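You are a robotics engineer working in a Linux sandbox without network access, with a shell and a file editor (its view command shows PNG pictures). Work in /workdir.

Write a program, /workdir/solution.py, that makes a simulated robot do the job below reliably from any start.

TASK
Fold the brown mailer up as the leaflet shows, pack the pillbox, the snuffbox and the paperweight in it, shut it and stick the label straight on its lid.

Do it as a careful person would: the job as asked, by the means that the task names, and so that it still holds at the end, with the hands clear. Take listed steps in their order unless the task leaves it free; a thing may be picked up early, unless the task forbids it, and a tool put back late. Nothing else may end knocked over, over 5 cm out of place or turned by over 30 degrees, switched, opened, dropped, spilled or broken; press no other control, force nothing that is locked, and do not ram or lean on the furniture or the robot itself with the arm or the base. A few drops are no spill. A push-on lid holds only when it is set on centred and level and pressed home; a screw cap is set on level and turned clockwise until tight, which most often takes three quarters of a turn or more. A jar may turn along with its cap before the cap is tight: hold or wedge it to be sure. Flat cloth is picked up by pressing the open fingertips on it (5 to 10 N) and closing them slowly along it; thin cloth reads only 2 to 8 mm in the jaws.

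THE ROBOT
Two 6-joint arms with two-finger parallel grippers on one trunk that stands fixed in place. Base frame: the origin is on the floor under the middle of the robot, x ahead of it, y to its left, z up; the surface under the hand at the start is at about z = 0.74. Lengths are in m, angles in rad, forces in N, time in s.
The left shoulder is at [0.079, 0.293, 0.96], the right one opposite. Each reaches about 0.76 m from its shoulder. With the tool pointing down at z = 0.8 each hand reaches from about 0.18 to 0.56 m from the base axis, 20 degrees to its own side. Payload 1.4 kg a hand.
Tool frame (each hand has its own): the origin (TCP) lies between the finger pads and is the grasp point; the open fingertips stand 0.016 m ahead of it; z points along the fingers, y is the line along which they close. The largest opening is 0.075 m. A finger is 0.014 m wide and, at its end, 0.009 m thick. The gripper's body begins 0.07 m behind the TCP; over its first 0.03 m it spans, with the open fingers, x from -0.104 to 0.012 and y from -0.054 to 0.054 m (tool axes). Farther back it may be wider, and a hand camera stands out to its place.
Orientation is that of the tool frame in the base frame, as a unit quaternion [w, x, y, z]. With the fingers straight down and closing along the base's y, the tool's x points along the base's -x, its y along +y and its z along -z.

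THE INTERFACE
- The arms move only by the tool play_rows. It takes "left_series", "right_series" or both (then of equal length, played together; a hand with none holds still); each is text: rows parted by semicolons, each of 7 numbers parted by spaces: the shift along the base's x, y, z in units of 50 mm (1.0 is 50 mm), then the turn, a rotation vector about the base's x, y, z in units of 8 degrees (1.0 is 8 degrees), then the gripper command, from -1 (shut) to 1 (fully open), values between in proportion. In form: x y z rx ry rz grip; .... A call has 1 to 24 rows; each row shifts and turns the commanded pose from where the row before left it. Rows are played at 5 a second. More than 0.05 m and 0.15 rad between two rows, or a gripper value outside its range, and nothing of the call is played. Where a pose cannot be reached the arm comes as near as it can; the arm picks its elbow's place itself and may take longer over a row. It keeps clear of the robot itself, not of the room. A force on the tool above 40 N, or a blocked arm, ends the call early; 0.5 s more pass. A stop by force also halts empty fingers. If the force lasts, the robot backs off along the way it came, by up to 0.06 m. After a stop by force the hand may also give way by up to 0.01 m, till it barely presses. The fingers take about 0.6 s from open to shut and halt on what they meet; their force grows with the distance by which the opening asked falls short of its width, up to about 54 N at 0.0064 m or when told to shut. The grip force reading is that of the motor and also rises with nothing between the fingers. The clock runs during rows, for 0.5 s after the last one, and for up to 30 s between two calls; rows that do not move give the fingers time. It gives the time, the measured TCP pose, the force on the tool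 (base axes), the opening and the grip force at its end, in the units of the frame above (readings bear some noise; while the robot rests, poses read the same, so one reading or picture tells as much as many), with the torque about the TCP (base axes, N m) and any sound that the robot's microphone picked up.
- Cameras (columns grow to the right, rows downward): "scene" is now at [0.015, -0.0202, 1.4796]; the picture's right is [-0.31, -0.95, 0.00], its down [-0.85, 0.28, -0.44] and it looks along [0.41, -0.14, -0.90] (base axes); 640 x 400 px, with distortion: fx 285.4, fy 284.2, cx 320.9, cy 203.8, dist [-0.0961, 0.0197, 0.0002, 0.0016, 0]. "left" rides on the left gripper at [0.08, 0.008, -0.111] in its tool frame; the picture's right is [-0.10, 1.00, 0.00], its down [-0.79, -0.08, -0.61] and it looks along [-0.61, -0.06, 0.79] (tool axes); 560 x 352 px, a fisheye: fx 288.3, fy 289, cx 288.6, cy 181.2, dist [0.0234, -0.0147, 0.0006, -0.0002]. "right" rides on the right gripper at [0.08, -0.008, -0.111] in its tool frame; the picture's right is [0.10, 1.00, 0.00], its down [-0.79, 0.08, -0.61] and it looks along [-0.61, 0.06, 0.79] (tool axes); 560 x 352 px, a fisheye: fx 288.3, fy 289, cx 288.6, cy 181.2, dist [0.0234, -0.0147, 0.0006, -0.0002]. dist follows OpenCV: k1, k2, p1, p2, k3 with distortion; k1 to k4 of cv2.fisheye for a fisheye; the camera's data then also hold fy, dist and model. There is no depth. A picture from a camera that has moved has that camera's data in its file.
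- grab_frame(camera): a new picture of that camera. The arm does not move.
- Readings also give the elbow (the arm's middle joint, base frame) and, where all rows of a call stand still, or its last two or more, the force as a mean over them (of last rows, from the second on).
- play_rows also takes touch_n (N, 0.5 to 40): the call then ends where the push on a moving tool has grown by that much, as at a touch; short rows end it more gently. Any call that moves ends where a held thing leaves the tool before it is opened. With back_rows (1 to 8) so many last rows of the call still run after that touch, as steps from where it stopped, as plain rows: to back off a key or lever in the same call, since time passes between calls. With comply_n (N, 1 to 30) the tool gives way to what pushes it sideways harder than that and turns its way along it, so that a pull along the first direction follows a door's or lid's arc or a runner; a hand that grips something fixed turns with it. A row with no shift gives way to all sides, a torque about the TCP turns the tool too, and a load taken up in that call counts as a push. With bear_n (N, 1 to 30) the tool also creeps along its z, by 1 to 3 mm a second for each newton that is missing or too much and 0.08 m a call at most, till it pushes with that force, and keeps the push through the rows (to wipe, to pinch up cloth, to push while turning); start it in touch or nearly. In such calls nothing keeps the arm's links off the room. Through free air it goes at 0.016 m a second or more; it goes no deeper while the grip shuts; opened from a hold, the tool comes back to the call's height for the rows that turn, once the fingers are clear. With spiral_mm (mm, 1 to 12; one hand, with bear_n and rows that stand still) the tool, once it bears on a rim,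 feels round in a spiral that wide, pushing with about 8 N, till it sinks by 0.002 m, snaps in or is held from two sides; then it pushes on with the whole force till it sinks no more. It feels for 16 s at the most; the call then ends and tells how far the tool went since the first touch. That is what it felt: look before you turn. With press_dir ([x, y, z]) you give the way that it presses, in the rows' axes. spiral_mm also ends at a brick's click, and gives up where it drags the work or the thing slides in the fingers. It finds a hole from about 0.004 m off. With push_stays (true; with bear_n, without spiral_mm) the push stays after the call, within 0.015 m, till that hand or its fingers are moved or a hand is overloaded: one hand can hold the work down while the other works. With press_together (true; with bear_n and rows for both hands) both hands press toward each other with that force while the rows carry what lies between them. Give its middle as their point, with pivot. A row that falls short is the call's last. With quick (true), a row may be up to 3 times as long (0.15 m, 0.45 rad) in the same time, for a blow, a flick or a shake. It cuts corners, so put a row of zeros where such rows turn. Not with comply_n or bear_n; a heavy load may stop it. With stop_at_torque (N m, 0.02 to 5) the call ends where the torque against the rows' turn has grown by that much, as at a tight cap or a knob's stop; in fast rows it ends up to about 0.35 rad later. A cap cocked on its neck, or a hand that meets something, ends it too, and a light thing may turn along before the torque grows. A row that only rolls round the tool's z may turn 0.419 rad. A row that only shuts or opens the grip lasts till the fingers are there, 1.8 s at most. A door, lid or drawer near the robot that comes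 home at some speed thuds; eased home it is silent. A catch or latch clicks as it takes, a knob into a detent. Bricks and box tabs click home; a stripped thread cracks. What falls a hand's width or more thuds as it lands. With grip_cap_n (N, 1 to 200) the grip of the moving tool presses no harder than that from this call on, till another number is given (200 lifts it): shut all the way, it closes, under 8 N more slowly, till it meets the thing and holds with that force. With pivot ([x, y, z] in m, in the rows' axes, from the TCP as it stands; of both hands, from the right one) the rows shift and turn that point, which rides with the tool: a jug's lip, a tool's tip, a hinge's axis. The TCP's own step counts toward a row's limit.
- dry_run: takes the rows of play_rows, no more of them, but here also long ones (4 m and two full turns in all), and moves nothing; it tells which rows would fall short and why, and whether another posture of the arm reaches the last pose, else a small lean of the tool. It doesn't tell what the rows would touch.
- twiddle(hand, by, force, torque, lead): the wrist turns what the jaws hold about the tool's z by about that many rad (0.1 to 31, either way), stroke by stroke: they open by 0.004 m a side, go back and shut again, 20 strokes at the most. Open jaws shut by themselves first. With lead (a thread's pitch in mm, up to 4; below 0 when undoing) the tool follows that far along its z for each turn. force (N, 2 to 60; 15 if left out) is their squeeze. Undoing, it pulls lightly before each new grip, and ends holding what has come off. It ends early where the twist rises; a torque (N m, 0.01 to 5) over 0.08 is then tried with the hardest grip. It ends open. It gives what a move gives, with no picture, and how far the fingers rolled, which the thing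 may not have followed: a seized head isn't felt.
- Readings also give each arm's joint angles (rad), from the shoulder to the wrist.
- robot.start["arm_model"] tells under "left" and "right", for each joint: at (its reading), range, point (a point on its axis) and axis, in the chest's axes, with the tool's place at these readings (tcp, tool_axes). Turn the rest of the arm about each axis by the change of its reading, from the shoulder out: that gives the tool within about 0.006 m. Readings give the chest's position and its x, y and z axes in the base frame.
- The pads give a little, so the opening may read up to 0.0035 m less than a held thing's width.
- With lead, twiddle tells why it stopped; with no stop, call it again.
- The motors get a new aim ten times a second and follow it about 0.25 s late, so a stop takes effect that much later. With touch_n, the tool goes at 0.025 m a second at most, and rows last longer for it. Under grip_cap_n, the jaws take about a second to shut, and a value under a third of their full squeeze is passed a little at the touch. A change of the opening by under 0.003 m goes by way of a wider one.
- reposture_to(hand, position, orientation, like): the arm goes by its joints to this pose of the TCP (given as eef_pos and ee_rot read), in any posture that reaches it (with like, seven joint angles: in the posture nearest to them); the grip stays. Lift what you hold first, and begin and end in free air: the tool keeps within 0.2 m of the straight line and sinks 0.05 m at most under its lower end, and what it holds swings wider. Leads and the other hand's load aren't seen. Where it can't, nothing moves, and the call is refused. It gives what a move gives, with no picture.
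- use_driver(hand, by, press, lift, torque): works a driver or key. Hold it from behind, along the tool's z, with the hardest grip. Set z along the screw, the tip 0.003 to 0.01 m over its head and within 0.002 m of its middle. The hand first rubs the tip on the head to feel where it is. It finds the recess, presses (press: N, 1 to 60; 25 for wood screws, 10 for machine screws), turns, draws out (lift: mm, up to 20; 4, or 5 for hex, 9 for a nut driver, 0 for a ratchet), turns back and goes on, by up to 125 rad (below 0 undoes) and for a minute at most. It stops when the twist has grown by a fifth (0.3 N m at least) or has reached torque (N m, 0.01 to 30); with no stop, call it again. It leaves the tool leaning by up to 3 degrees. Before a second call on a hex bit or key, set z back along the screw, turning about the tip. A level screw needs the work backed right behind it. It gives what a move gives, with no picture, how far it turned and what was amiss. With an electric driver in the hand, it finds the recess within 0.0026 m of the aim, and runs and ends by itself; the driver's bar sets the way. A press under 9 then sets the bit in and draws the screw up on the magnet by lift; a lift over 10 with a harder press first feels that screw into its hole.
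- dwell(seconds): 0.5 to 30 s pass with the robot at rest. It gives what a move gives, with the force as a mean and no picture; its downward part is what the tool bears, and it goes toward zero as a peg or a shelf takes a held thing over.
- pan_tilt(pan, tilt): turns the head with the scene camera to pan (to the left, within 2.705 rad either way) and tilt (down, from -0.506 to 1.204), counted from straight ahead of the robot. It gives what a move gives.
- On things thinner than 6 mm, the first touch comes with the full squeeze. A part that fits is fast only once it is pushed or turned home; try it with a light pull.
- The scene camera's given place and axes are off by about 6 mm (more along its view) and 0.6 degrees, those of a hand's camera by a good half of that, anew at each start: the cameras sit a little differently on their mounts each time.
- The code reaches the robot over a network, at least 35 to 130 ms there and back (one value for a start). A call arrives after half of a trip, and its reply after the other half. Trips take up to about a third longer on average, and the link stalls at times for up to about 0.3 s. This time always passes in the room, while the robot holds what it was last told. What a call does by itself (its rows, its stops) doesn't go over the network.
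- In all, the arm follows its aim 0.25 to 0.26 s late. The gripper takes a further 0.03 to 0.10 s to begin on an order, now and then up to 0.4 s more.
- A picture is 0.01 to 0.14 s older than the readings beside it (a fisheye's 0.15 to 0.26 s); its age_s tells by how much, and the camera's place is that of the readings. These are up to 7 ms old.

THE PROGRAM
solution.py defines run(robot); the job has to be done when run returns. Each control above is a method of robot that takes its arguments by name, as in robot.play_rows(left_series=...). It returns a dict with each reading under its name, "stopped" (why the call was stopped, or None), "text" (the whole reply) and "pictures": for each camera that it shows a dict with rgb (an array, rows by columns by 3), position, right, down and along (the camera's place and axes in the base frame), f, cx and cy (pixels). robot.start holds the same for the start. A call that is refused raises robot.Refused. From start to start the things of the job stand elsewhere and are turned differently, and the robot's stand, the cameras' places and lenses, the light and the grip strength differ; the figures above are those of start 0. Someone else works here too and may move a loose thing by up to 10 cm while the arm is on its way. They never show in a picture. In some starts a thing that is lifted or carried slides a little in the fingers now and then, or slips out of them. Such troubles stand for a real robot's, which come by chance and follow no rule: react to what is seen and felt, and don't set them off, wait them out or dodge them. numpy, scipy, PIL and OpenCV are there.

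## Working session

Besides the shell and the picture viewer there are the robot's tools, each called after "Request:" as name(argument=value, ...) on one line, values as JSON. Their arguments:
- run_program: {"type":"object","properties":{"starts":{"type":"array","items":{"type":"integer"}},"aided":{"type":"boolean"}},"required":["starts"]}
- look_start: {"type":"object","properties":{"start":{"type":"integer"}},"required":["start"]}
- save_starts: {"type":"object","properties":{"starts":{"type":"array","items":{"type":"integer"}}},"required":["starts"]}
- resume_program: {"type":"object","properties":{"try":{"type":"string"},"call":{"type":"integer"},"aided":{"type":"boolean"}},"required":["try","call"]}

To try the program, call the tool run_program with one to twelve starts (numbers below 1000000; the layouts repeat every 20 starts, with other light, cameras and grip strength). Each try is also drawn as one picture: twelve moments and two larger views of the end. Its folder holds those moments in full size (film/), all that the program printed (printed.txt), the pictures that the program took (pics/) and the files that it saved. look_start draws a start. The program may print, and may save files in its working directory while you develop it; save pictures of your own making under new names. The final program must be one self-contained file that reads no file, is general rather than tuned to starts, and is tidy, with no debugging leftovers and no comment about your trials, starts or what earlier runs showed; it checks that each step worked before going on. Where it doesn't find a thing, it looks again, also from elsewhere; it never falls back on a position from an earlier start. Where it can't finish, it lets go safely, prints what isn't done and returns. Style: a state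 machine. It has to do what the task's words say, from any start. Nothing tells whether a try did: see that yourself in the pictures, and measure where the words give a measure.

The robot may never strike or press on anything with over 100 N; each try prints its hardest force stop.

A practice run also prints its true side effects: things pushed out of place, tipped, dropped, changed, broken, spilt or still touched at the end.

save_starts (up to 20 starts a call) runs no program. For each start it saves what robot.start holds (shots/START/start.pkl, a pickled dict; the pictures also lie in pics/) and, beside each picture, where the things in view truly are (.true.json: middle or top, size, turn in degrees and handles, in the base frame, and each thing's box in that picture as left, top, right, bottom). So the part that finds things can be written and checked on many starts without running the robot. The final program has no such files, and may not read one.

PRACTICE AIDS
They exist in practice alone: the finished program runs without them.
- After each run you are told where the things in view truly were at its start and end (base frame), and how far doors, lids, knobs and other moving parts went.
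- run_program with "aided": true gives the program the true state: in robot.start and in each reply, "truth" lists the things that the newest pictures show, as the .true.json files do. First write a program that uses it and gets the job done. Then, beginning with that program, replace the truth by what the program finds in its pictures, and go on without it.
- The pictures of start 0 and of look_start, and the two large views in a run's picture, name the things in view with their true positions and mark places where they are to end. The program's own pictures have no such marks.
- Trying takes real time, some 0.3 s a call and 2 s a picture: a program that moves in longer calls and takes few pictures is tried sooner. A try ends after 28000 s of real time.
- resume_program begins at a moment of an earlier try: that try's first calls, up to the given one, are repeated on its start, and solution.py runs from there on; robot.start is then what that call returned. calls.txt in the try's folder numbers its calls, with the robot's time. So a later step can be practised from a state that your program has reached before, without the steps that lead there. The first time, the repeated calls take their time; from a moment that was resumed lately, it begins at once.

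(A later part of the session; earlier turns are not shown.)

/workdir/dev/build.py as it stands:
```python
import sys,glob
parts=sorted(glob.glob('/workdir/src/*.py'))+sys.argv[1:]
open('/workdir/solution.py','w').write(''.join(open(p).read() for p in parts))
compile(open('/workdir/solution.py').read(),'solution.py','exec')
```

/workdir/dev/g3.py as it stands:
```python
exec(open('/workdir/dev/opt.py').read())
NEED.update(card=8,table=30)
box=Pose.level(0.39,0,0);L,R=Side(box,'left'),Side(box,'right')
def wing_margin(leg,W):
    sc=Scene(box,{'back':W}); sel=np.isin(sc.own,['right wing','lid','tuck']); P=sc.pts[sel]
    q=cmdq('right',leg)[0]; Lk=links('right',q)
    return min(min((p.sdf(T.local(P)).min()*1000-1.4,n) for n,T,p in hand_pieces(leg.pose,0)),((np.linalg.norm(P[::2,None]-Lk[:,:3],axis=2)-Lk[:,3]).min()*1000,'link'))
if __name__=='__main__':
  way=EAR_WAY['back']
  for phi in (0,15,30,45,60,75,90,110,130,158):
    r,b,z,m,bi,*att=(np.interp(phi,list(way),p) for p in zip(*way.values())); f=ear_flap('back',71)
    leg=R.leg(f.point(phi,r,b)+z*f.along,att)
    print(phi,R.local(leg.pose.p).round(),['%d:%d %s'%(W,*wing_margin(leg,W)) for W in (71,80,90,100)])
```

```bash
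cd /workdir; cat src/f_walls.py src/g_sides.py dev/e2.py dev/harness.py dev/dry.py dev/fake.py dev/opt.py
```

```text
# ------------------------------------------------- front and back walls

class Flap:
    """A flap in a Side's terms. Unfolded, it runs from the point `hinge` in the direction `out`; it folds towards `up`."""

    def __init__(self, hinge, out, radius, up=EZ, along=EY):
        self.hinge, self.out, self.radius = np.array(hinge, float), np.array(out, float), radius
        self.up, self.along = up, along

    def radial(self, angle):
        return self.out * cosd(angle) + self.up * sind(angle)

    def point(self, angle, radius=None, behind=0.0):
        """A point on the flap, by default on its edge, or a little behind its outer face."""
        return self.hinge + (radius or self.radius) * self.radial(angle) - behind * self.radial(angle + 90)

    def push(self, angle, bend, bite=0.0):
        """A force from its parts round the hinge and towards it."""
        return bend * self.radial(angle + 90) - bite * self.radial(angle)


def ear_flap(wall, angle):
    """The ear of the front or back wall, with that wall at this angle."""
    way = 1 if wall == 'back' else -1
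    wall = Flap((way * WALL_U, EAR_V, CARD / 2), way * EX, 55)
    return Flap(wall.hinge, EY, 48, wall.radial(angle + 90), wall.radial(angle))


def lift_edge(rig, side, flap, att, bite, bend, top, rest=0.0, roll=15, slant=0.0):
    """Push on a flap's cut edge with the side of a fingertip, carry the edge up by friction, and let it back."""
    att = np.array(att, float)
    foot = flap.point(rest) * (1, 1, 0) + side.reach(att, -flap.out) * flap.out + (side.reach(att, -EZ) - 1) * EZ
    stroke(rig, side.hand, [side.leg(foot + 8 * flap.out + 10 * EZ, att), side.leg(foot + 5 * flap.out, att, -1.5 * EZ),
                            side.leg(foot - 2 * flap.out, att, -3 * flap.out - 1.5 * EZ),
                            side.leg(foot, att, slant * EY - 0.85 * bite * flap.out - 1.5 * EZ)], 0.04)
    offset = side.local(rig.tip(side.hand).p) - flap.point(rest)
    print('  start', offset)
    angles = np.r_[rest + np.array([0, 4, 8, 13]), np.linspace(rest + 20, top, int((top - rest) / 10))]
    legs = []
    for angle in angles:
        share = min((angle - rest) / 16, 1)
        push = flap.push(angle, bend * share, bite) + slant * cosd(angle) * EY
        legs.append(side.leg(flap.point(angle) + offset, att + np.r_[0, flap.out[:2]] * roll * share, push))
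    stroke(rig, side.hand, legs)
    print('  top', side.local(rig.tip(side.hand).p), globals()['angles'](rig))
    back = np.linspace(top, 0.45 * top, 4)
    legs = [side.leg(flap.point(angle) + offset + k * 4 * flap.out, att) for k, angle in enumerate(back)]
    stroke(rig, side.hand, legs + [side.leg(flap.point(back[-1]) + offset + 28 * flap.out, att)], 0.1)


def press_over(rig, side, flap, way, rest, top, hold):
    """Hook a fingertip behind a raised flap, press the flap over to `top`, hold it there and let it back.

    The way gives, at some angles of the flap, the tip's (radius, distance behind the flap) and the hand's attitude.
    """
    def leg(angle, push=True, clear=0.0, wide=0.0):
        radius, behind, w, moment, bite, *att = (np.interp(angle, list(way), part) for part in zip(*way.values()))
        force = moment / (radius * MM) * np.clip((angle - rest) / 35, 0, 1)
        return side.leg(flap.point(angle, radius + wide, behind) + w * flap.along - clear * unit(flap.radial(angle + 90) * (1, 1, 0)), att, flap.push(angle, force, bite * force + 0.7) * push)

    def drawn(pose):
        return pose * Pose((0, 0, -0.06))

    first = leg(rest, False, 14, 6).pose
    rows = rig.swing(side.hand, drawn(first), 0)
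    rig.play({side.hand: rows + rig.line(side.hand, [first], after=rows[-1])})
    stroke(rig, side.hand, [leg(angle) for angle in np.linspace(rest, top, 2 + int((top - rest) / 10))])
    print('  top', side.local(rig.tip(side.hand).p), side.local(rig.aimed(side.hand).p), angles(rig))
    rig.robot.dwell(seconds=hold)
    legs = [leg(angle, False) for angle in np.linspace(top - 10, 100, 4)] + [leg(88, False, 3), leg(78, False, 8)]
    stroke(rig, side.hand, legs + [drawn(legs[-1].pose)], 0.1)


BACK_WAY = {10: (150, 17, 86, 0.33, 0.3, -70, 0, 30, 0),
            36: (137, 37, 84, 0.33, 0.3, -70, 0, 30, 0),
            60: (122, 30, 82, 0.33, 0.3, -70, 0, 30, 0),
            90: (105, 15, 76, 0.33, 0.6, -70, 6, 30, 0),
            108: (78, 9, 70, 0.33, 0.9, -70, 16, 32, 0),
            122: (56, 7, 66, 0.34, 0.9, -70, 16, 28, 0),
            135: (54, 6, 66, 0.38, 0.5, -70, 10, 20, 0),
            155: (54, 5, 66, 0.62, 0.3, -70, 0, 12, 0)}
FRONT_WAY = {44: (47, 15, -78, 0.33, 0.3, 70, 0, 41, -9),
             70: (41, 10, -78, 0.33, 0.3, 70, 0, 41, -12),
             90: (39, 7, -78, 0.33, 0.3, 70, 0, 41, -15),
             132: (41, 6, -78, 0.38, 0.3, 70, 0, 41, -9),
             155: (42, 5, -78, 0.6, 0.2, 70, 0, 41, -6)}


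def pinch_up_front(rig, box, back):
    """Tip the blank back by its lid, pinch the raised front edge and bend the front wall up against the table."""
    tipper, pincher = Side(box, 'left'), Side(box, 'right')
    lid, att = Flap((WALL_U, 35, 1.4), EX, 118), (80, -38, 20)
    tips = [tipper.leg(lid.point(back - a, behind=-1.4 - tipper.reach(att, EX)), att) for a in (-10, 0, 8, 16, 23.5)]
    lean, gap, w = 42, 60, 65
    jaws, across = (90, 0, 15, -lean), np.array([cosd(lean), 0, sind(lean)]) * gap / 2
    before, under = np.array([-116, w, 22]), np.array([-77, w, 22])
    rows = rig.swing('right', pincher.pose(before + across + (10, 20, 70), jaws), gap * MM)
    rig.play({'right': rows + rig.line('right', [pincher.leg(before + across, jaws)], after=rows[-1])})
    aside = tips[0].pose.shifted(tipper.vector((-15, 130, 20)) * MM)
    rows = rig.swing('left', aside, 0)
    rig.play({'left': rows + rig.line('left', tips[:1], 0.12, after=rows[-1])})
    rig.move('left', tips[1:], 0.04); st(rig,box,'tipped')
    rig.move('right', [pincher.leg(under + across, jaws)], 0.04); st(rig,box,'under')
    rig.play({'left': rig.line('left', tips[-2::-1], 0.05), 'right': rig.line('right', [Leg(None), Leg(None), pincher.leg(under, jaws, gap=0)], 0.02)}); st(rig,box,'pinched')
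    rig.move('left', [aside], 0.15); rig.play({'left': rig.swing('left', PARK['left'])})
    wall = Flap((-60, w, 2), -EX, 25)

    def leg(angle, bend=1.0):
        return Leg(pincher.pose(wall.point(angle), jaws[:3] + (angle - 90,)), None,
                   pincher.wrench(-3.5 * bend * EZ, wall.hinge + 103 * EX - wall.point(angle)))

    rig.move('right', [leg(a) for a in (52, 60, 70, 80, 92)], 0.04, 25); st(rig,box,'up')
    rig.robot.dwell(seconds=3)
    rig.move('right', [leg(80, 0.5), leg(65, 0), leg(55, 0)], 0.04, 25); st(rig,box,'back')
    rig.grip('right', 0.035)
    rig.move('right', [pincher.pose(wall.point(55, 75) + 10 * EZ, jaws[:3] + (-35,))], 0.08); st(rig,box,'off')


# ------------------------------------------------------ ears and side walls

EAR_WAY = {'front': {-20: (38, 9, 24, 0.08, 0.2, -75, -18, 15, 0),
                     45: (37, 9, 16, 0.08, 0.2, -75, -16, 20, 0),
                     90: (35, 6, 14, 0.08, 0.2, -75, -5, 22, 0),
                     125: (34, 8, 14, 0.08, 0.2, -80, 4, 26, 0),
                     160: (35, 9, 14, 0.09, 0.2, -80, 6, 27, 0)},
           'back': {-20: (42, 20, 18, 0.06, 0.5, -40, -22, 30, 0),
                    0: (40, 17, 18, 0.06, 0.5, -40, -24, 30, 0),
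                    45: (37, 8, 18, 0.06, 0.3, -42, -34, 31, 0),
                    90: (35, 7, 16, 0.07, 0.2, -55, -38, 25, 0),
                    125: (35, 8, 15, 0.08, 0.2, -68, -36, 10, 0),
                    150: (35, 8, 15, 0.08, 0.2, -70, -36, 5, 0)}}


def fold_ears(rig, box, hand, state):
    """Sweep one side's two ears far into the box, so that they spring back to square."""
    side = Side(box, hand)
    hold_down(rig, Side(box, OTHER[hand]), (-3, 180, 3), tilted(108, 10), 18, 50)
    for wall in ('back', 'front'):
        scene(box,(hand+' back ear',hand+' front ear'),**state)
        press_over(rig, side, ear_flap(wall, state[wall]), EAR_WAY[wall], state.get(f'{hand} {wall} ear', 0), 142, 5); st(rig,box,'ear')
        state[f'{hand} {wall} ear']=90; scene(box,**state)
        rig.move(hand, [side.pose((-40, 190, 130), (-30, -10, 25))], 0.15)
    rig.play({OTHER[hand]: let_up(rig, OTHER[hand], 0.09 * EZ)})


def strip_point(outer, bend, reach, behind=0.0):
    """A point by a side wall's inner panel, `reach` from its hinge, with the wall folded by these angles."""
    strip = Flap((0, OUTER_V, CARD / 2), EY, TOP_V - OUTER_V)
    hinge = strip.point(outer) + (INNER_V - TOP_V) * strip.radial(outer + bend / 2)
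    return hinge + reach * strip.radial(outer + bend) - behind * strip.radial(outer + bend + 90)


def roll_leg(side, outer, bend, reach, behind, lean, gap, inward, down):
    """The inner fingertip on the inner panel's back, the hand leaned outwards, the other finger outside the wall."""
    axes = side.box.R @ about(EX, -side.sign * lean) @ attitude(0, 34, 180)
    outward = axes[:, 1] * side.sign
    point = side.pose(strip_point(outer, bend, reach, behind) + 6 * EX, (0, 0, 0)).p
    pose = Pose(point + (outward * (gap / 2 + 3.5) + 3 * axes[:, 2]) * MM, axes)
    return Leg(pose, gap * MM, side.wrench((0, -inward, -down)))


ROLL = [(30, 30, 46, 14, 5, 0, 1.5, 0), (60, 30, 38, 7, 15, 0, 2, 0), (90, 25, 34, 5.4, 28, 18, 2.5, 0.8), (91, 55, 32, 5.4, 40, 45, 3, 3),
        (91, 90, 31, 5.4, 40, 58, 3, 5), (91, 105, 30, 5.4, 35, 50, 4, 4.5), (91, 120, 30, 5.4, 28, 41, 5, 4), (91, 150, 30, 5.4, 14, 25.5, 6, 3),
        (91, 180, 30, 5, 0, 9, 6, 2)]
def run(robot):
    rig,kw=restore(robot,'/workdir/runs/047_start16/p4.pkl'); box=kw['box']
    goal=Pose.level(0.41,0,0); scene(box,back=80)
    shove(rig,box,goal); scene(goal,back=80); park(rig); box=truebox(rig) if rig.robot.truth else goal; st(rig,box,'slid')
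    side_look(rig,box)
    pinch_up_front(rig,box,80)
    park(rig); st(rig,box,'end'); box=truebox(rig) if rig.robot.truth else goal
    checkpoint(rig,'p5',box=box)
    L,R=Side(box,'left'),Side(box,'right')
    scene(box,('front',),back=76,front=44)
    hold_down(rig,L,(-8,182,3),tilted(92,36),22,60); st(rig,box,'hold')
    rig.play({'right':rig.swing('right',R.pose((-110,40,130),(70,0,41)),0)})
    press_over(rig,R,Flap((-WALL_U,0,1.4),-EX,55.2),FRONT_WAY,44,160,6); st(rig,box,'off')
    rig.play({'left':let_up(rig,'left',(0,0.03,0.08))})
    rig.move('right',[R.pose((-110,60,140),(70,0,41))],0.15)
    park(rig); side_look(rig,box); box=truebox(rig) if rig.robot.truth else goal
    checkpoint(rig,'p6',box=box)
    state={'back':76,'front':86,'right back ear':-21,'left back ear':-21,'right front ear':-15,'left front ear':-15}; scene(box,**state)
    for hand in ('right','left'):
        side_look(rig,box,hand)
        fold_ears(rig,box,hand,state)
        park(rig); box=truebox(rig) if rig.robot.truth else goal
    side_look(rig,box,'left'); side_look(rig,box)
    checkpoint(rig,'p7',box=box)


# ---- DEV HARNESS
import pickle, os, time, traceback
np.set_printoptions(linewidth=200, suppress=True, precision=1)
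class Spy:
    def __init__(s, robot, n=0): s.r=robot; s.start=robot.start; s.Refused=robot.Refused; s.n=n; s.truth={}
    def __getattr__(s, name):
        def call(**k):
            s.n+=1
            r=getattr(s.r,name)(**k)
            if r.get('truth') and name!='dry_run': s.truth={t['name'].replace('brown mailer ',''):t for t in r['truth']}
            if name=='play_rows':
                ex=[l for l in r['text'].split('\n') if not l.startswith(('left_','right_','clock','chest','head','left joints','right joints','stops so far'))]
                if ex or r['stopped']: print('   [call %d]'%s.n,r['stopped'],ex)
            return r
        return call
def checkpoint(rig, name, **kw):
    robot=rig.robot; rig.robot=None
    rig.reply={k:v for k,v in rig.reply.items() if k!='pictures'}
    pickle.dump(dict(rig=rig.__dict__|{'row':{h:tuple(r) for h,r in rig.row.items()},'arms':{h:a.__dict__|{'sightings':[]} for h,a in rig.arms.items()}},n=robot.n,kw=kw),open(name+'.pkl','wb'))
    rig.robot=robot; print('CHECKPOINT',name,'call',robot.n)
def restore(robot, path):
    d=pickle.load(open(path,'rb')); rig=Rig.__new__(Rig); rig.__dict__.update(d['rig'])
    for h in HANDS:
        a=Arm.__new__(Arm); a.__dict__.update(rig.arms[h]); rig.arms[h]=a
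    if hasattr(rig,'aim'):
        rig.row={h:(rig.aim[h],rig.gap[h],NO_PUSH) for h in HANDS}; rig.command=rig.__dict__.pop('aim'); rig.heading={h:np.zeros(6) for h in HANDS}
    rig.row={h:Row(r[0],r[1],np.r_[r[2],0,0,0][:6]) for h,r in rig.row.items()}
    rig.robot=Spy(robot,d['n']); return rig,d['kw']
def _mkpose(p,R): return Pose(p,R)
import sys, types
_m=types.ModuleType('devmod'); _m._mkpose=_mkpose; _mkpose.__module__='devmod'; sys.modules['devmod']=_m
Pose.__reduce__=lambda s:(_mkpose,(s.p,s.R))
SHORT={'right':'R','left':'L','outer':'o','inner':'i','wall':'','top':'t','front':'F','back':'B','ear':'e','lid':'lid','wing':'w','tuck':'tuck','flap':''}
def angles(rig):
    T=rig.robot.truth
    s=' '.join('%s=%d'%(''.join(SHORT.get(w,w) for w in n.split()),t['now']) for n,t in sorted(T.items()) if 'now' in t and abs(t['now'])>=1)
    m=T.get('brown mailer')
    return s+(' | box %s %d t%d'%((np.array(m['centre'])*1000).astype(int),m['yaw']+90,m['tilt']) if m else '')
def truebox(rig):
    m=rig.robot.truth['brown mailer']; return Pose.level(m['centre'][0],m['centre'][1],m['yaw']+90)
def report(rig,box,tag,hands=HANDS):
    print(tag,*['%s %s F%s'%(h[0],box.local(rig.tip(h).p)*1000,np.array(rig.reply[h+'_wrist_force'])@box.R) for h in hands],'|',angles(rig))
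def BP(box,u,v,z,yaw=0,lean=0,towards=0):
    return box*Pose(np.array([u,v,z])*MM,attitude(yaw,lean,towards))
def rep(rig,box,tag,hands=HANDS,look=False):
    if look: rig.look('scene')
    print(tag,*['%s %s d%s F%s'%(h[0],box.local(rig.tip(h).p)*1000,(rig.aimed(h).p-rig.tip(h).p)@box.R*1000,np.array(rig.reply[h+'_wrist_force'])@box.R) for h in hands],'|',angles(rig))
LOG=[]
def klog(rig):
    for h in HANDS:
        q=rig.joints(h); tip,pts,ax=rig.arms[h].chain(q); tcp=(tip*TIP.inverse()).p
        tau=np.cross(ax,tcp-pts)@np.array(rig.reply[h+'_wrist_force'])+ax@np.array(rig.reply[h+'_torque'])
        LOG.append((h,rig.command[h]-q,tau,rig.heading[h].copy(),q))
    pickle.dump(LOG,open('klog.pkl','wb'))
def FP(box,u,v,z,yaw,lean,towards,y):
    "pose that puts the point (0,y,0) of the tip frame at u,v,z"
    return BP(box,u,v,z,yaw,lean,towards)*Pose((0,-y*MM,0))
def lag(rig,h):
    a=rig.arms[h]; s=a.read_pose(rig.joints(h)).step_to(a.read_pose(rig.command[h])); return 'lag %d mm %d deg'%(np.linalg.norm(s[:3])*1000,np.degrees(np.linalg.norm(s[3:])))
def st(rig,box,tag):
    print(tag,*['%s %s'%(h[0],Side(box,h).local(rig.tip(h).p).round()) for h in HANDS],'|',angles(rig))
def park(rig):
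    rig.play({h:rig.swing(h,PARK[h]) for h in HANDS}); rig.look('scene')
def scene(box,touch=(),**a):
    if 'SCENE' in globals():
        a={k.replace('_',' '):v for k,v in a.items()}; TOUCH[0]=touch
        SCENE[0]=Scene(box,a)
def side_look(rig,box,hand='right'):
    if 'SCENE' in globals(): return
    S=Side(box,hand); rig.play({hand:rig.swing(hand,S.pose((10,250,150),(-90,0,0)))}); rig.look(hand); st(rig,box,'side'); rig.play({hand:rig.swing(hand,PARK[hand])})
# run a probe offline, printing margins: python3 dev/dry.py dev/e2.py
import sys
exec(open('/workdir/dev/fake.py').read())
_restore=restore
def restore(robot,path):
    f=Fake(); rig,kw=_restore(f,path); f.rig=rig; watch(rig); rig.look=lambda c:None; globals()['truebox']=lambda r:kw['box']; return rig,kw
def checkpoint(*a,**k): pass
exec(open(sys.argv[1]).read()); run(None)
exec(open('/workdir/dev/geo.py').read())
class Fake:
    "offline robot: follows commands exactly"
    Refused=Exception
    def __init__(s): s.start=S0; s.rig=None; s.verbose=False
    def play_rows(s,**k):
        if s.verbose:
            for a,b in k.items(): print(a); print(np.array([[float(x) for x in r.split()] for r in b.split(';')])*[50,50,50,8,8,8,1])
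        r=dict(s.rig.reply); r['stopped']=None; r['text']=''
        for h in HANDS:
            q=s.rig.row[h].joints; T=s.rig.arms[h].read_pose(q)*TIP.inverse(); x,y,z,w=Rotation.from_matrix(T.R).as_quat()
            r[h+'_eef_pos']=T.p; r[h+'_ee_rot']=[w,x,y,z]; r[h+'_joint angles']=np.insert(q,2,0); r[h+'_finger_gap']=s.rig.row[h].gap
        return r
    def dwell(s,**k): return s.rig.reply
def fake(path):
    f=Fake(); rig,kw=restore(f,path); f.rig=rig; return rig,kw,f
def blockm(hand,q,gap):
    pose=ARMS[hand].read_pose(q); L=links(hand,q)
    return min(min((block_d(T.apply(p.pts)).min()*1000-20,n) for n,T,p in hand_pieces(pose,gap)),((block_d(L[7:,:3])-L[7:,3]).min()*1000-20,'link'))
SCENE=[None]; TOUCH=[()]
def watch(rig,every=2):
    "print worst margins of each play"
    orig=rig.play
    def play(rows,**k):
        n=max(len(r) for r in rows.values()); R={h:(rows[h]+[rows[h][-1]]*n)[:n] if h in rows else [rig.row[h]]*n for h in HANDS}
        W={}
        def note(k,v,i):
            if k not in W or v[0]<W[k][0]: W[k]=(v[0],'%s@%d/%d'%(v[1],i,n))
        for i in sorted(set(list(range(0,n,every))+[n-1])):
            C={}
            for h in HANDS:
                r=R[h][i]; tip,P,A=rig.arms[h].chain(r.joints); d=np.c_[np.cross(A,tip.p-P),A]@r.push/JOINT_STIFFNESS; C[h]=r.joints+d/max(1,np.abs(d).max()/MOST_LEAD)
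            for h in rows:
                r=R[h][i]; lim=rig.arms[h].limits; m=np.minimum(C[h]-lim[:,0],lim[:,1]-C[h])
                note(h[0]+'.lim',(np.degrees(m.min()),'j%d'%(m.argmin()+1)),i); note(h[0]+'.block',blockm(h,C[h],r.gap),i)
                o=OTHER[h]; sc=SCENE[0](i/max(n-1,1)) if callable(SCENE[0]) else SCENE[0] or Scene(Pose.level(2,0,0),{})
                c,_=clear(h,rig.arms[h].true_pose(r.joints),r.gap,sc,TOUCH[0],r.joints)
                note(h[0]+'.table',c['table'],i)
                if SCENE[0]: note(h[0]+'.card',c['card'],i)
            c,_=clear('left',ARMS['left'].read_pose(C['left']),R['left'][i].gap,Scene(Pose.level(2,0,0),{}),(),C['left'],('right',ARMS['right'].read_pose(C['right']),R['right'][i].gap,C['right']))
            note('other',c['other'],i)
            l,r=R['left'][i],R['right'][i]; c,_=clear('left',rig.arms['left'].true_pose(l.joints),l.gap,Scene(Pose.level(2,0,0),{}),(),l.joints,('right',rig.arms['right'].true_pose(r.joints),r.gap,r.joints)); note('real',(c['other'][0]+15,c['other'][1]),i)
        import inspect; print('%-16s'%'<'.join(f.function[:9] for f in inspect.stack()[1:3]),fmt({k:v for k,v in W.items() if v[0]<(12 if 'lim' in k or 'card' in k else 25)}))
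        return orig(rows,**k)
    rig.play=play
Spy.__getattr__=lambda s,name:getattr(s.r,name)
EMPTY=Scene(Pose.level(2,0,0),{})
def cmdq(h,leg,q=None):
    q=ARMS[h].solve(leg.pose,ARMS[h].home if q is None else q,true=False)[0]; tip,P,A=ARMS[h].chain(q)
    return q,q+np.c_[np.cross(A,tip.p-P),A]@(NO_PUSH if leg.push is None else leg.push)/JOINT_STIFFNESS
def pair(l,r):
    "real and commanded clearance of two legs (left, right)"
    (ql,cl),(qr,cr)=cmdq('left',l),cmdq('right',r); gl,gr=l.gap or 0,r.gap or 0
    f=lambda a,b:clear('left',ARMS['left'].read_pose(a),gl,EMPTY,(),a,('right',ARMS['right'].read_pose(b),gr,b))[0]['other'][0]+15
    return f(ql,qr),f(cl,cr)
def solo(h,leg,sc,touch=()):
    q,c=cmdq(h,leg); o,_=clear(h,leg.pose,leg.gap or 0,sc,touch,q); o['block']=blockm(h,c,leg.gap or 0); return o
exec(open('/workdir/dev/fake.py').read())
NEED=dict(reach=8,card=7,table=10,block=8,lag=0,real=16,cmd=10)
def margins(states):
    "states: list of (scene, {hand:(leg,touch)}) -> worst margins beyond NEED"
    W={}
    def note(k,v,i,tag=''):
        m=v-NEED[k.split('.')[-1]]
        if k not in W or m<W[k][0]: W[k]=(m,v,'%s@%d'%(tag,i))
    cache={}
    for i,(sc,hs) in enumerate(states):
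        Q={}
        for h,(leg,touch) in hs.items():
            if id(leg) not in cache: cache[id(leg)]=cmdq(h,leg)
            q,c=Q[h]=cache[id(leg)]; g=leg.gap or 0
            o,_=clear(h,leg.pose,g,sc,touch,q); o['block']=blockm(h,c,g)
            lim=ARMS[h].limits; m=np.minimum(c-lim[:,0],lim[:,1]-c); o['reach']=min(o['reach'],(np.degrees(m.min()),'c%d'%(m.argmin()+1)))
            for k,v in o.items(): note(h[0]+'.'+k,v[0],i,v[1])
            note(h[0]+'.lag',(12.6-np.degrees(np.abs(c-q).max()))*4,i)
        if len(hs)==2:
            gl,gr=hs['left'][0].gap or 0,hs['right'][0].gap or 0
            f=lambda a,b:clear('left',ARMS['left'].read_pose(a),gl,EMPTY,(),a,('right',ARMS['right'].read_pose(b),gr,b))[0]['other']
            for k,n in ((0,'real'),(1,'cmd')):
                o=f(Q['left'][k],Q['right'][k]); note(n,o[0]+15,i,o[1])
    return W
def show(W,below=15): return ' '.join('%s %d(%s)'%(k,v[1],v[2]) for k,v in sorted(W.items(),key=lambda kv:kv[1][0]) if v[0]<below)
def optimise(make,x0,sig,lo=None,hi=None,n=150,cost=lambda x:0,seed=0):
    rng=np.random.default_rng(seed); x0=np.array(x0,float); sig=np.array(sig,float)
    def score(x):
        W=margins(make(x)); m=np.array([v[0] for v in W.values()]); return -4*np.log(np.exp(-np.clip(m,-200,40)/4).sum())-cost(x),W
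    best,(bs,bW)=x0,score(x0); s=1.0
    for k in range(n):
        x=best+s*sig*rng.standard_normal(len(sig))*(rng.random(len(sig))<0.6)
        if lo is not None: x=np.clip(x,lo,hi)
        v,W=score(x)
        if v>bs: best,bs,bW=x,v,W; s=min(s*1.3,1.5)
        else: s=max(s*0.96,0.25)
    print('best %.1f'%bs,best.round(),show(bW)); return best
```

```bash
cd /workdir; cat dev/geo.py dev/off.py dev/g4.py dev/g5.py; ls v runs | head -150
```

```text
# offline geometry: hands, arms, box, clearances, drawing
exec(open('/workdir/dev/off.py').read())
from scipy.spatial import ConvexHull
S0=start(16); ARMS={h:Arm(h,S0) for h in HANDS}
def boxpts(x,y,z): return np.array([(a,b,c) for a in x for b in y for c in z],float)
def cyl(cx,r,z0,z1): return np.array([(cx+r*np.cos(a),r*np.sin(a),z) for a in np.arange(8)*np.pi/4 for z in (z0,z1)])
class Piece:
    def __init__(s,pts,step=9):
        s.v=np.array(pts)*MM; h=ConvexHull(s.v); s.eq=np.unique(h.equations.round(6),axis=0); s.tri=h.simplices; s.n=h.equations[:,:3]
        P=[]
        for t in s.tri:
            for a,b in ((0,1),(1,2),(2,0)):
                A,B=s.v[t[a]],s.v[t[b]]; k=int(np.linalg.norm(B-A)/(step*MM))+1
                P+=list(A+(B-A)*np.linspace(0,1,k+1)[:,None])
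        P=np.array(P); _,i=np.unique((P/(step*MM*0.8)).round(),axis=0,return_index=True); s.pts=np.vstack([P[i],s.v])
    def sdf(s,P): return (P@s.eq[:,:3].T+s.eq[:,3]).max(axis=1)
_f1=np.vstack([boxpts((-6,6),(0,7),(0,)),boxpts((-22,7),(0,8),(-21,))]); _f2=np.vstack([boxpts((-22,7),(0,8),(-21,)),boxpts((-72,11),(0,28),(-80,-86))])
FING={s:[Piece(f*(1,s,1),6 if f is _f1 else 9) for f in (_f1,_f2)] for s in (1,-1)}
BODY={'body':Piece(boxpts((-104,12),(-54,54),(-86,-116)),12),'motor':Piece(cyl(-44,33,-116,-170),14),'cam':Piece(boxpts((62,98),(-22,22),(-108,-146)),12),'stalk':Piece(boxpts((-15,65),(-8,8),(-130,-146)),14)}
def hand_pieces(pose,gap):
    out=[(n,pose,p) for n,p in BODY.items()]
    for s in (1,-1):
        for k,p in enumerate(FING[s]): out.append((('tip','finger')[k],pose*Pose((0,s*gap/2,0)),p))
    return out
def links(hand,q):
    _,P,A=ARMS[hand].chain(q); out=[]
    for a,b,r in ((1,2,.042),(2,3,.038),(3,4,.038),(4,5,.035)):
        for t in np.linspace(0,1,7 if a<3 else 3): out.append(np.r_[P[a]+(P[b]-P[a])*t,r])
    d=A[4]*np.sign(A[4]@(P[4]-P[5]))
    out+=[np.r_[P[4]+d*t,0.036] for t in (0.025,0.05)]
    return np.array(out)
def _grid(o):
    c=(o[:,:2]*1000).astype(np.float32); lo,hi=c.min(0),c.max(0)
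    G=[(u,v) for u in np.arange(lo[0]+3,hi[0],7) for v in np.arange(lo[1]+3,hi[1],7) if cv2.pointPolygonTest(c,(float(u),float(v)),False)>0]
    for a,b in zip(c,np.roll(c,1,0)): G+=list(a+(b-a)*np.linspace(0,1,int(np.linalg.norm(b-a)/4)+1,endpoint=False)[:,None])
    return np.c_[G,[1.4]*len(G)]*MM
GRID={n:_grid(p.outline) for n,p in PANELS.items()}
class Scene:
    def __init__(s,box,angles):
        s.box,s.angles=box,angles; s.poses=panel_poses(box,angles)
        s.pts=np.vstack([s.poses[n].apply(g) for n,g in GRID.items()]); s.own=np.concatenate([[n]*len(g) for n,g in GRID.items()])
        s.up=s.pts[:,2]>TABLE_Z+0.004
def block_d(P): return np.maximum(P[:,0]-0.15,P[:,2]-0.84)
def clear(hand,pose,gap,scene,touch=(),q=None,other=None):
    "dict of clearances in mm; touch = panels the tips may touch"
    out={}
    q,miss=ARMS[hand].solve(pose,ARMS[hand].home if q is None else q,true=False)
    lim=ARMS[hand].limits; out['reach']=(-miss*1000-5 if miss>1e-3 else np.degrees(np.minimum(q-lim[:,0],lim[:,1]-q).min()),'j%d'%(np.minimum(q-lim[:,0],lim[:,1]-q).argmin()+1))
    pcs=hand_pieces(pose,gap); L=links(hand,q)
    P,own=scene.pts[scene.up],scene.own[scene.up]; free=~np.isin(own,list(touch)); best=(99,'')
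    for n,T,p in pcs:
        sel=free if n=='tip' else slice(None)
        if len(P[sel]):
            d=p.sdf(T.local(P[sel]))*1000-1.4
            if n=='finger': d=d+np.where(free,0,4)
            i=d.argmin(); best=min(best,(d[i],n+'/'+own[sel][i]))
    if len(P):
        d=(np.linalg.norm(P[::3,None]-L[:,:3],axis=2)-L[:,3]).min()*1000; best=min(best,(d,'link'))
    out['card']=best
    out['table']=min(((T.apply(p.v)[:,2].min()-TABLE_Z)*1000,n) for n,T,p in pcs if n not in('tip','finger'))
    out['block']=min(min((block_d(T.apply(p.pts)).min()*1000-12,n) for n,T,p in pcs),((block_d(L[7:,:3])-L[7:,3]).min()*1000-12,'link'))
    if other is not None:
        oh,opose,ogap,oq=other; opcs=hand_pieces(opose,ogap); OL=links(oh,oq); OP=np.vstack([T.apply(p.pts) for n,T,p in opcs]); MP=np.vstack([T.apply(p.pts) for n,T,p in pcs])
        b=min((p.sdf(T.local(OP)).min()*1000,n) for n,T,p in pcs)
        b=min(b,((np.linalg.norm(L[:,None,:3]-OL[:,:3],axis=2)-L[:,None,3]-OL[:,3]).min()*1000,'links'))
        b=min(b,((np.linalg.norm(OP[::2,None]-L[:,:3],axis=2)-L[:,3]).min()*1000,'link'),((np.linalg.norm(MP[::2,None]-OL[:,:3],axis=2)-OL[:,3]).min()*1000,'olink'))
        out['other']=(b[0]-15,b[1])
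    return out,q
def fmt(c): return ' '.join('%s %d(%s)'%(k,v[0],v[1]) for k,v in c.items())
def draw(scene,hands,az,el,size=420,scale=850,centre=None):
    d=np.array([cosd(el)*cosd(az),cosd(el)*sind(az),-sind(el)]); r=np.array([sind(az),-cosd(az),0]); dn=np.cross(d,r)
    c=scene.box.apply((0.02,0,0.08)) if centre is None else centre
    im=np.full((size,size,3),235,np.uint8); zb=np.full((size,size),1e9)
    def tri(V,col):
        X=np.c_[(V-c)@r*scale+size/2,(V-c)@dn*scale+size/2]; Z=(V-c)@d
        m=np.zeros((size,size),np.uint8); cv2.fillPoly(m,[np.round(X).astype(np.int32)],1); yy,xx=np.nonzero(m)
        if not len(xx): return
        k=np.linalg.lstsq(np.c_[X,np.ones(len(X))],Z,rcond=None)[0]; z=np.clip(k[0]*xx+k[1]*yy+k[2],Z.min(),Z.max()); ok=z<zb[yy,xx]
        zb[yy[ok],xx[ok]]=z[ok]; im[yy[ok],xx[ok]]=col
    tri(np.array([(0.17,-.5,.739),(0.7,-.5,.739),(0.7,.5,.739),(0.17,.5,.739)]),(150,190,180))
    for i,(n,p) in enumerate(PANELS.items()):
        T=scene.poses[n]; tri(T.apply(p.outline),np.array([225,180,110])*(0.6+0.3*abs(T.R[:,2]@unit((0.3,0.5,0.8)))+0.04*(i%3)))
    for h,pose,gap,q in hands:
        col=np.array((90,90,220) if h=='left' else (220,80,80))
        for n,T,p in hand_pieces(pose,gap):
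            for t,nn in zip(p.tri,p.n):
                if (T.R@nn)@d<0: tri(T.apply(p.v[t]),col*(0.45+0.55*abs((T.R@nn)@unit((0.3,0.5,0.8)))))
        P=ARMS[h].chain(q)[1]; X=np.c_[(P-c)@r*scale+size/2,(P-c)@dn*scale+size/2]; cv2.polylines(im,[X.astype(np.int32)],False,col.tolist(),2)
    return im
def sheet(frames,name='/workdir/v/geo.png',views=((0,30),(90,3),(0,89))):
    cv2.imwrite(name,np.vstack([np.hstack([draw(s,h,*v,size=330,scale=680) for s,h in frames]) for v in views])[...,::-1])
# offline: load src + harness, and a start
import glob,pickle,sys
exec(''.join(open(p).read() for p in sorted(glob.glob('/workdir/src/*.py'))+['/workdir/dev/harness.py']))
def start(n): return pickle.load(open('/workdir/shots/%d/start.pkl'%n,'rb'))
import json
def things(n):
    d=json.load(open('/workdir/shots/%d/pics/000_scene.true.json'%n))
    if not isinstance(d,list): d=[v for v in d.values() if isinstance(v,list) and v and isinstance(v[0],dict)][0]
    return {t['name']:t for t in d}
exec(open('/workdir/dev/opt.py').read())
NEED.update(card=8)
def states(x,X=0.39,Y=0,hand='right',only=None):
    box=Pose.level(X,Y,0);W,Hs=Side(box,hand),Side(box,OTHER[hand]); o=OTHER[hand]
    H=Hs.leg((x[0],x[1],3),x[2:5],(0,0,-18),0); S=[]
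    for wall,phis in (('back',(-20,45,90,125,160)),('front',(0,45,90,125,160))):
        for phi in phis:
            f=ear_flap(wall,84); r,b,z,m,bi,*att=(np.interp(phi,list(EAR_WAY[wall]),p) for p in zip(*EAR_WAY[wall].values()))
            leg=W.leg(f.point(phi,r,b)+z*f.along,att,f.push(phi,2.5,1)); n='%s %s ear'%(hand,wall)
            A={'back':84,'front':84,hand+' back ear':88,n:phi,o+' back ear':88,o+' front ear':88}
            S.append((Scene(box,A),{hand:(leg,(n,)),o:(H,())}))
    for k in ROLL:
        A={'back':86,'front':86,hand+' outer':k[0],hand+' top':k[1]/2,hand+' inner':k[1]/2,o+' outer':90,o+' top':90,o+' inner':90}|{'%s %s ear'%(h,w):90 for h in HANDS for w in ('front','back')}
        S.append((Scene(box,A),{hand:(roll_leg(W,*k),tuple(hand+n for n in(' outer',' top',' inner'))),o:(H,())}))
    return S if only is None else [S[i] for i in only]
if __name__=='__main__':
    x=(5,35,0,-30,22)
    for i,s in enumerate(states(x)): print(i,show(margins([s]),3))
    for x0 in (x,(-8,35,90,-10,35)):
        optimise(lambda x:states(x,only=(3,4,9,12,18)),x0,(4,4,10,4,4),(-25,10,-40,-45,0),(25,50,120,0,45),n=60)
    sheet([(s,[(h,l.pose,l.gap or 0,cmdq(h,l)[0]) for h,(l,_) in hs.items()]) for s,hs in states(x,only=(10,12,14,16,18))])
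exec(open('/workdir/dev/g3.py').read().split("if __name__")[0])
front=Scene(box,{'front':86,'back':0}); FP_=front.pts[np.isin(front.own,['front','right front ear'])]
def ev(phi,att,r=36,z=16):
    f=ear_flap('back',82); n=f.radial(phi+90); leg=R.leg(f.point(phi,r,1.4+R.reach(att,n))+z*f.along,att)
    W=105 if phi<80 else 98 if phi<120 else 88
    w=min(wing_margin(leg,W)[0],wing_margin(leg,75)[0]); pcs=hand_pieces(leg.pose,0)
    fr=min(p.sdf(T.local(FP_)).min()*1000-1.4 for n,T,p in pcs)
    tb=min((T.apply(p.v)[:,2].min()-TABLE_Z)*1000 for n,T,p in pcs if n not in('tip','finger'))
    q,miss=ARMS['right'].solve(leg.pose,ARMS['right'].home,true=False); lim=ARMS['right'].limits; re=np.degrees(np.minimum(q-lim[:,0],lim[:,1]-q).min())-miss*3000
    low=max([R.local(x)[1] for n,T,p in pcs for x in T.apply(p.v) if x[2]<TABLE_Z+0.085])
    return w,fr,tb,re,low
for phi in (0,45,90,125,152):
  for yaw in (-70,-40,0,45,90):
    best=max(((min(m[0]-15,m[1]-3,m[2]-25,m[3]-8),(a,o),m) for a in range(-45,1,7) for o in range(0,50,8) for m in [ev(phi,(yaw,a,o))]),key=lambda t:t[0])
    print(phi,yaw,best[1],'wing %d front %d table %d reach %d low-w %d'%best[2])
runs:
002_start0
003_start0
003_start7
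004_start0
005_start0
006_start16
007_start16
008_start16
009_start16
010_start16
011_start16
012_start16
013_start16
014_start16
015_start16
016_start16
017_start16
018_start16
019_start16
020_start16
021_start16
022_start16
023_start16
024_start16
025_start16
026_start16
027_start16
028_start16
029_start16
030_start16
031_start16
032_start16
033_start16
034_start16
035_start16
036_start16
037_start16
038_start16
039_start16
040_start16
041_start16
042_start16
043_start16
044_start16
045_start16
046_start16
047_start16
048_start16
049_start16

v:
a.png
geo.png
leaf_a.png
m0.png
m12.png
m16.png
m4.png
m8.png
mosaic.png
s0.png
sc.png
top.png
```

View /workdir/v/leaf_a.png

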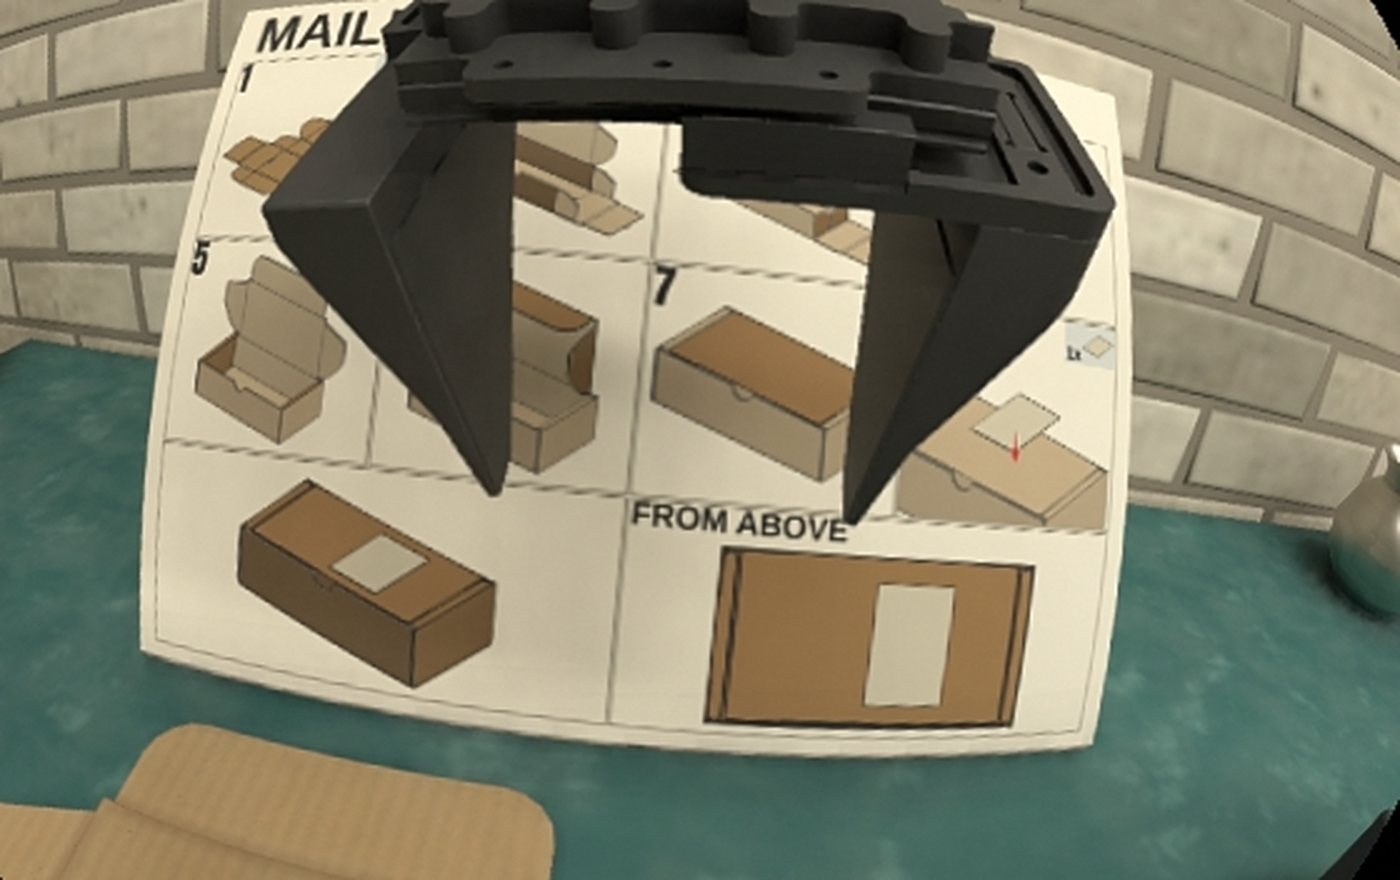

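```bash
cd /workdir; cat dev/g3.py; python3 - <<'E'
import re
p='src/g_sides.py'; s=open(p).read()
s=s.replace("-20: (42, 20, 18, 0.06, 0.5, -40, -22, 30, 0)","-20: (42, 22, 18, 0.06, 0.5, -40, -28, 37, 0)").replace("0: (40, 17, 18, 0.06, 0.5, -40, -24, 30, 0)","0: (40, 18, 18, 0.06, 0.5, -40, -28, 35, 0)").replace("45: (37, 8, 18, 0.06, 0.3, -42, -34, 31, 0)","45: (37, 8, 18, 0.06, 0.3, -42, -35, 34, 0)")
open(p,'w').write(s)
E
time python3 dev/dry.py dev/e2.py | grep -E 'real|other|card|block|table'
```

```text
exec(open('/workdir/dev/opt.py').read())
NEED.update(card=8,table=30)
box=Pose.level(0.39,0,0);L,R=Side(box,'left'),Side(box,'right')
def wing_margin(leg,W):
    sc=Scene(box,{'back':W}); sel=np.isin(sc.own,['right wing','lid','tuck']); P=sc.pts[sel]
    q=cmdq('right',leg)[0]; Lk=links('right',q)
    return min(min((p.sdf(T.local(P)).min()*1000-1.4,n) for n,T,p in hand_pieces(leg.pose,0)),((np.linalg.norm(P[::2,None]-Lk[:,:3],axis=2)-Lk[:,3]).min()*1000,'link'))
if __name__=='__main__':
  way=EAR_WAY['back']
  for phi in (0,15,30,45,60,75,90,110,130,158):
    r,b,z,m,bi,*att=(np.interp(phi,list(way),p) for p in zip(*way.values())); f=ear_flap('back',71)
    leg=R.leg(f.point(phi,r,b)+z*f.along,att)
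    print(phi,R.local(leg.pose.p).round(),['%d:%d %s'%(W,*wing_margin(leg,W)) for W in (71,80,90,100)])
shove<run        r.card -8(finger/back@28/35)
pinch_up_<run    r.block 10(link@21/22)
move<pinch_up_   l.card -12(finger/tuck@10/11)
move<pinch_up_   r.block 18(link@0/5)
pinch_up_<run    l.card -10(finger/tuck@0/10) r.block 22(motor@9/10)
move<pinch_up_   r.block 24(motor@0/10)
move<pinch_up_   r.block 23(body@3/4)
stroke<press_ove r.card 3(finger/front@2/14)
stroke<press_ove r.card 8(cam/front@8/12)
press_ove<fold_ears r.card 6(body/right wing@17/18)
stroke<press_ove r.card 2(finger/right back ear@2/19)
stroke<press_ove r.card 5(body/right front ear@0/9)
stroke<press_ove r.card 1(finger/right front ear@4/18)
press_ove<fold_ears l.card 6(body/left wing@17/18)
stroke<press_ove l.card 2(finger/left back ear@2/19)
stroke<press_ove l.card 5(body/left front ear@0/9)
stroke<press_ove l.card 1(finger/left front ear@4/18)
real	0m9.006s
user	0m9.162s
sys	0m0.080s
```

```bash
cd /workdir; python3 dev/build.py dev/harness.py dev/e2.py
```

```text
(no output)
```

Request:
resume_program(try="047_start16", call=89, aided=true)

```text
start 16: the program ran to its end; ended at 398 s after 77 calls; force stops 0; side effects: none; picture: runs/050_start16/film.png
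truly, at the start (base frame, m): brown mailer middle [0.369, -0.034, 0.741], turned -101.0 degrees; pillbox middle [0.295, 0.306, 0.751], turned -124.0 degrees; brown mailer inside top [0.373, -0.035, 0.743], turned -101.0 degrees; snuffbox middle [0.502, 0.289, 0.751], turned -43.0 degrees; paperweight middle [0.364, 0.264, 0.751], turned -109.0 degrees; label middle [0.346, -0.382, 0.815], turned -68.0 degrees; label feeder middle [0.388, -0.365, 0.777], turned -68.0 degrees; brown mailer left front ear middle [0.316, 0.096, 0.741], turned to -0.0 degrees (shut 90.0, open 0.0); brown mailer left inner wall middle [0.406, 0.149, 0.741], turned to -0.0 degrees (shut 90.0, open 0.0); brown mailer left wall top middle [0.4, 0.12, 0.741], turned to -0.0 degrees (shut 90.0, open 0.0); brown mailer left outer wall middle [0.394, 0.09, 0.741], turned to -0.0 degrees (shut 90.0, open 0.0); brown mailer front wall middle [0.292, -0.018, 0.741], turned to 0.0 degrees (shut 90.0, open 0.0); brown mailer left back ear middle [0.469, 0.066, 0.741], turned to 0.0 degrees (shut 90.0, open 0.0); brown mailer right inner wall middle [0.333, -0.217, 0.741], turned to 0.0 degrees (shut 90.0, open 0.0); brown mailer back wall middle [0.447, -0.049, 0.741], turned to -0.0 degrees (shut 90.0, open 0.0); brown mailer right wall top middle [0.339, -0.188, 0.741], turned to -0.0 degrees (shut 90.0, open 0.0)
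truly, at the end (base frame, m): brown mailer middle [0.433, -0.006, 0.742], turned -89.0 degrees; pillbox middle [0.295, 0.306, 0.751], turned -124.0 degrees; brown mailer inside top [0.437, -0.006, 0.743], turned -89.0 degrees; snuffbox middle [0.502, 0.289, 0.751], turned -43.0 degrees; paperweight middle [0.364, 0.264, 0.751], turned -109.0 degrees; label middle [0.346, -0.382, 0.815], turned -68.0 degrees; label feeder middle [0.388, -0.365, 0.777], turned -68.0 degrees; brown mailer right inner wall middle [0.438, -0.193, 0.742], turned to 0.5 degrees (shut 90.0, open 0.0); brown mailer left inner wall middle [0.428, 0.181, 0.742], turned to 0.6 degrees (shut 90.0, open 0.0); brown mailer right front ear middle [0.358, -0.125, 0.742], turned to 1.1 degrees (shut 90.0, open 0.0); brown mailer right wall top middle [0.437, -0.163, 0.742], turned to -0.5 degrees (shut 90.0, open 0.0); brown mailer left front ear middle [0.352, 0.109, 0.742], turned to 1.0 degrees (shut 90.0, open 0.0); brown mailer left wall top middle [0.429, 0.151, 0.742], turned to -0.6 degrees (shut 90.0, open 0.0); brown mailer right outer wall middle [0.436, -0.132, 0.742], turned to -0.0 degrees (shut 90.0, open 0.0); brown mailer right lid wing middle [0.503, -0.111, 0.846], turned to 0.9 degrees (shut 90.0, open 0.0); brown mailer left outer wall middle [0.43, 0.12, 0.742], turned to 0.1 degrees (shut 90.0, open 0.0)
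truly, parts that move: brown mailer left front ear turns from 90 (shut) to 0 (open) degrees: -0 at the start, -0 to 1.1 on the way, 1 at the end; brown mailer left inner wall turns from 90 (shut) to 0 (open) degrees: -0 at the start, -0 to 0.8 on the way, 0.6 at the end; brown mailer left wall top turns from 90 (shut) to 0 (open) degrees: -0 at the start, -0.6 to -0 on the way, -0.6 at the end; brown mailer left outer wall turns from 90 (shut) to 0 (open) degrees: -0 at the start, -0.2 to 1.4 on the way, 0.1 at the end; brown mailer front wall turns from 90 (shut) to 0 (open) degrees: 0 at the start, -0.3 to 8.3 on the way, 0 at the end; brown mailer left back ear turns from 90 (shut) to 0 (open) degrees: 0 at the start, -21.7 to 154 on the way, 90 at the end; brown mailer right inner wall turns from 90 (shut) to 0 (open) degrees: 0 at the start, 0 to 0.6 on the way, 0.5 at the end; brown mailer back wall turns from 90 (shut) to 0 (open) degrees: -0 at the start, -0 to 80.4 on the way, 80.2 at the end
1 | box [402  -2 741] 2 t0
tipped l [113.  35. 104.] r [-97.  66.  40.] | B=76 LBe=-16 lid=1 Rlidw=1 | box [410  -1 760] 1 t18
under l [113.  35. 104.] r [-56.  65.  41.] | B=76 LBe=-16 lid=1 | box [411  -1 760] 1 t18
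pinched l [ 45.  34. 118.] r [-73.  63.  27.] | B=78 F=8 LBe=-16 lid=1 Ro=1 | box [431  -2 752] 1 t7
   [call 104] stopped in row 4 (right hand): the held thing left the tool; the commanded pose is now the measured one ['stopped in row 4 (right hand): the held thing left the tool; the commanded pose is now the measured one']
up l [-149.  407.  230.] r [-92.  78.   5.] | B=79 lid=1 RBe=-19 Rlidw=1 | box [433  -6 742] 1 t0
back l [-149.  407.  230.] r [-74.  66.  22.] | B=79 lid=1 RBe=-19 Rlidw=1 | box [433  -6 742] 1 t0
off l [-149.  407.  230.] r [-104.   67.   72.] | B=79 lid=1 RBe=-19 Rlidw=1 | box [433  -6 742] 1 t0
end l [-149.  407.  230.] r [-176.  392.  229.] | Rlidw=1 | box [433  -6 742] 1 t0
CHECKPOINT p5 call 110
hold l [-10. 183.   1.] r [-200.  391.  230.] | B=79 LBe=-16 lid=1 | box [433  -6 742] 1 t0
  top [-22.8 -48.7   2.8] [-13.7 -78.   20.5] B=79 LBe=-16 lid=1 | box [433  -6 741] 1 t0
off l [-11. 183.   1.] r [-85. -38.  82.] | B=79 LBe=-16 lid=1 | box [433  -6 742] 1 t0
side l [-187.  408.  228.] r [ 10. 249. 150.] | B=79 lid=1 RBe=-19 Rlidw=1 | box [433  -6 742] 1 t0
CHECKPOINT p6 call 124
side l [-188.  408.  227.] r [ 10. 250. 150.] | B=79 lid=1 RBe=-19 Rlidw=1 | box [433  -6 742] 1 t0
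  top [36.9 75.3 27.3] [28.1 72.2 22.7] B=74 LBe=-16 LFe=1 Lo=1 RBe=145 | box [432  -6 745] 1 t2
ear l [ -5. 179.  -0.] r [ -9. 143.  67.] | LBe=-16 LFe=1 RBe=85 | box [433  -6 742] 1 t0
  top [-43.7  72.7  14.2] [-24.6  72.9  17.3] LBe=-16 LFe=1 RBe=85 | box [433  -6 742] 1 t0
ear l [ -5. 179.  -0.] r [-30. 139.  72.] | LBe=-16 LFe=1 RBe=85 | box [433  -6 742] 1 t0
side l [ 10. 249. 147.] r [-200.  391.  230.] | B=74 LBe=-16 LFe=1 lid=1 | box [433  -6 742] 1 t0
  top [37.8 77.1 25.3] [28.1 72.2 22.7] B=80 LBe=154 RBe=85 RFe=1 | box [433  -6 742] 1 t0
ear l [-10. 143.  64.] r [ -4. 181.   0.] | LBe=90 RBe=85 RFe=1 | box [433  -6 742] 1 t0
  top [-43.7  71.9  12.2] [-24.6  72.9  17.3] LBe=90 LFe=1 RBe=85 RFe=1 | box [433  -6 742] 1 t0
ear l [-31. 139.  70.] r [ -4. 180.   0.] | LBe=90 LFe=1 RBe=85 RFe=1 | box [433  -6 742] 1 t0
side l [ 10. 248. 148.] r [-200.  391.  229.] | B=80 LBe=90 LFe=1 lid=1 | box [433  -6 742] 1 t0
side l [-187.  410.  228.] r [ 11. 249. 149.] | B=80 lid=1 RBe=85 RFe=1 | box [433  -6 742] 1 t0
CHECKPOINT p7 call 166
```

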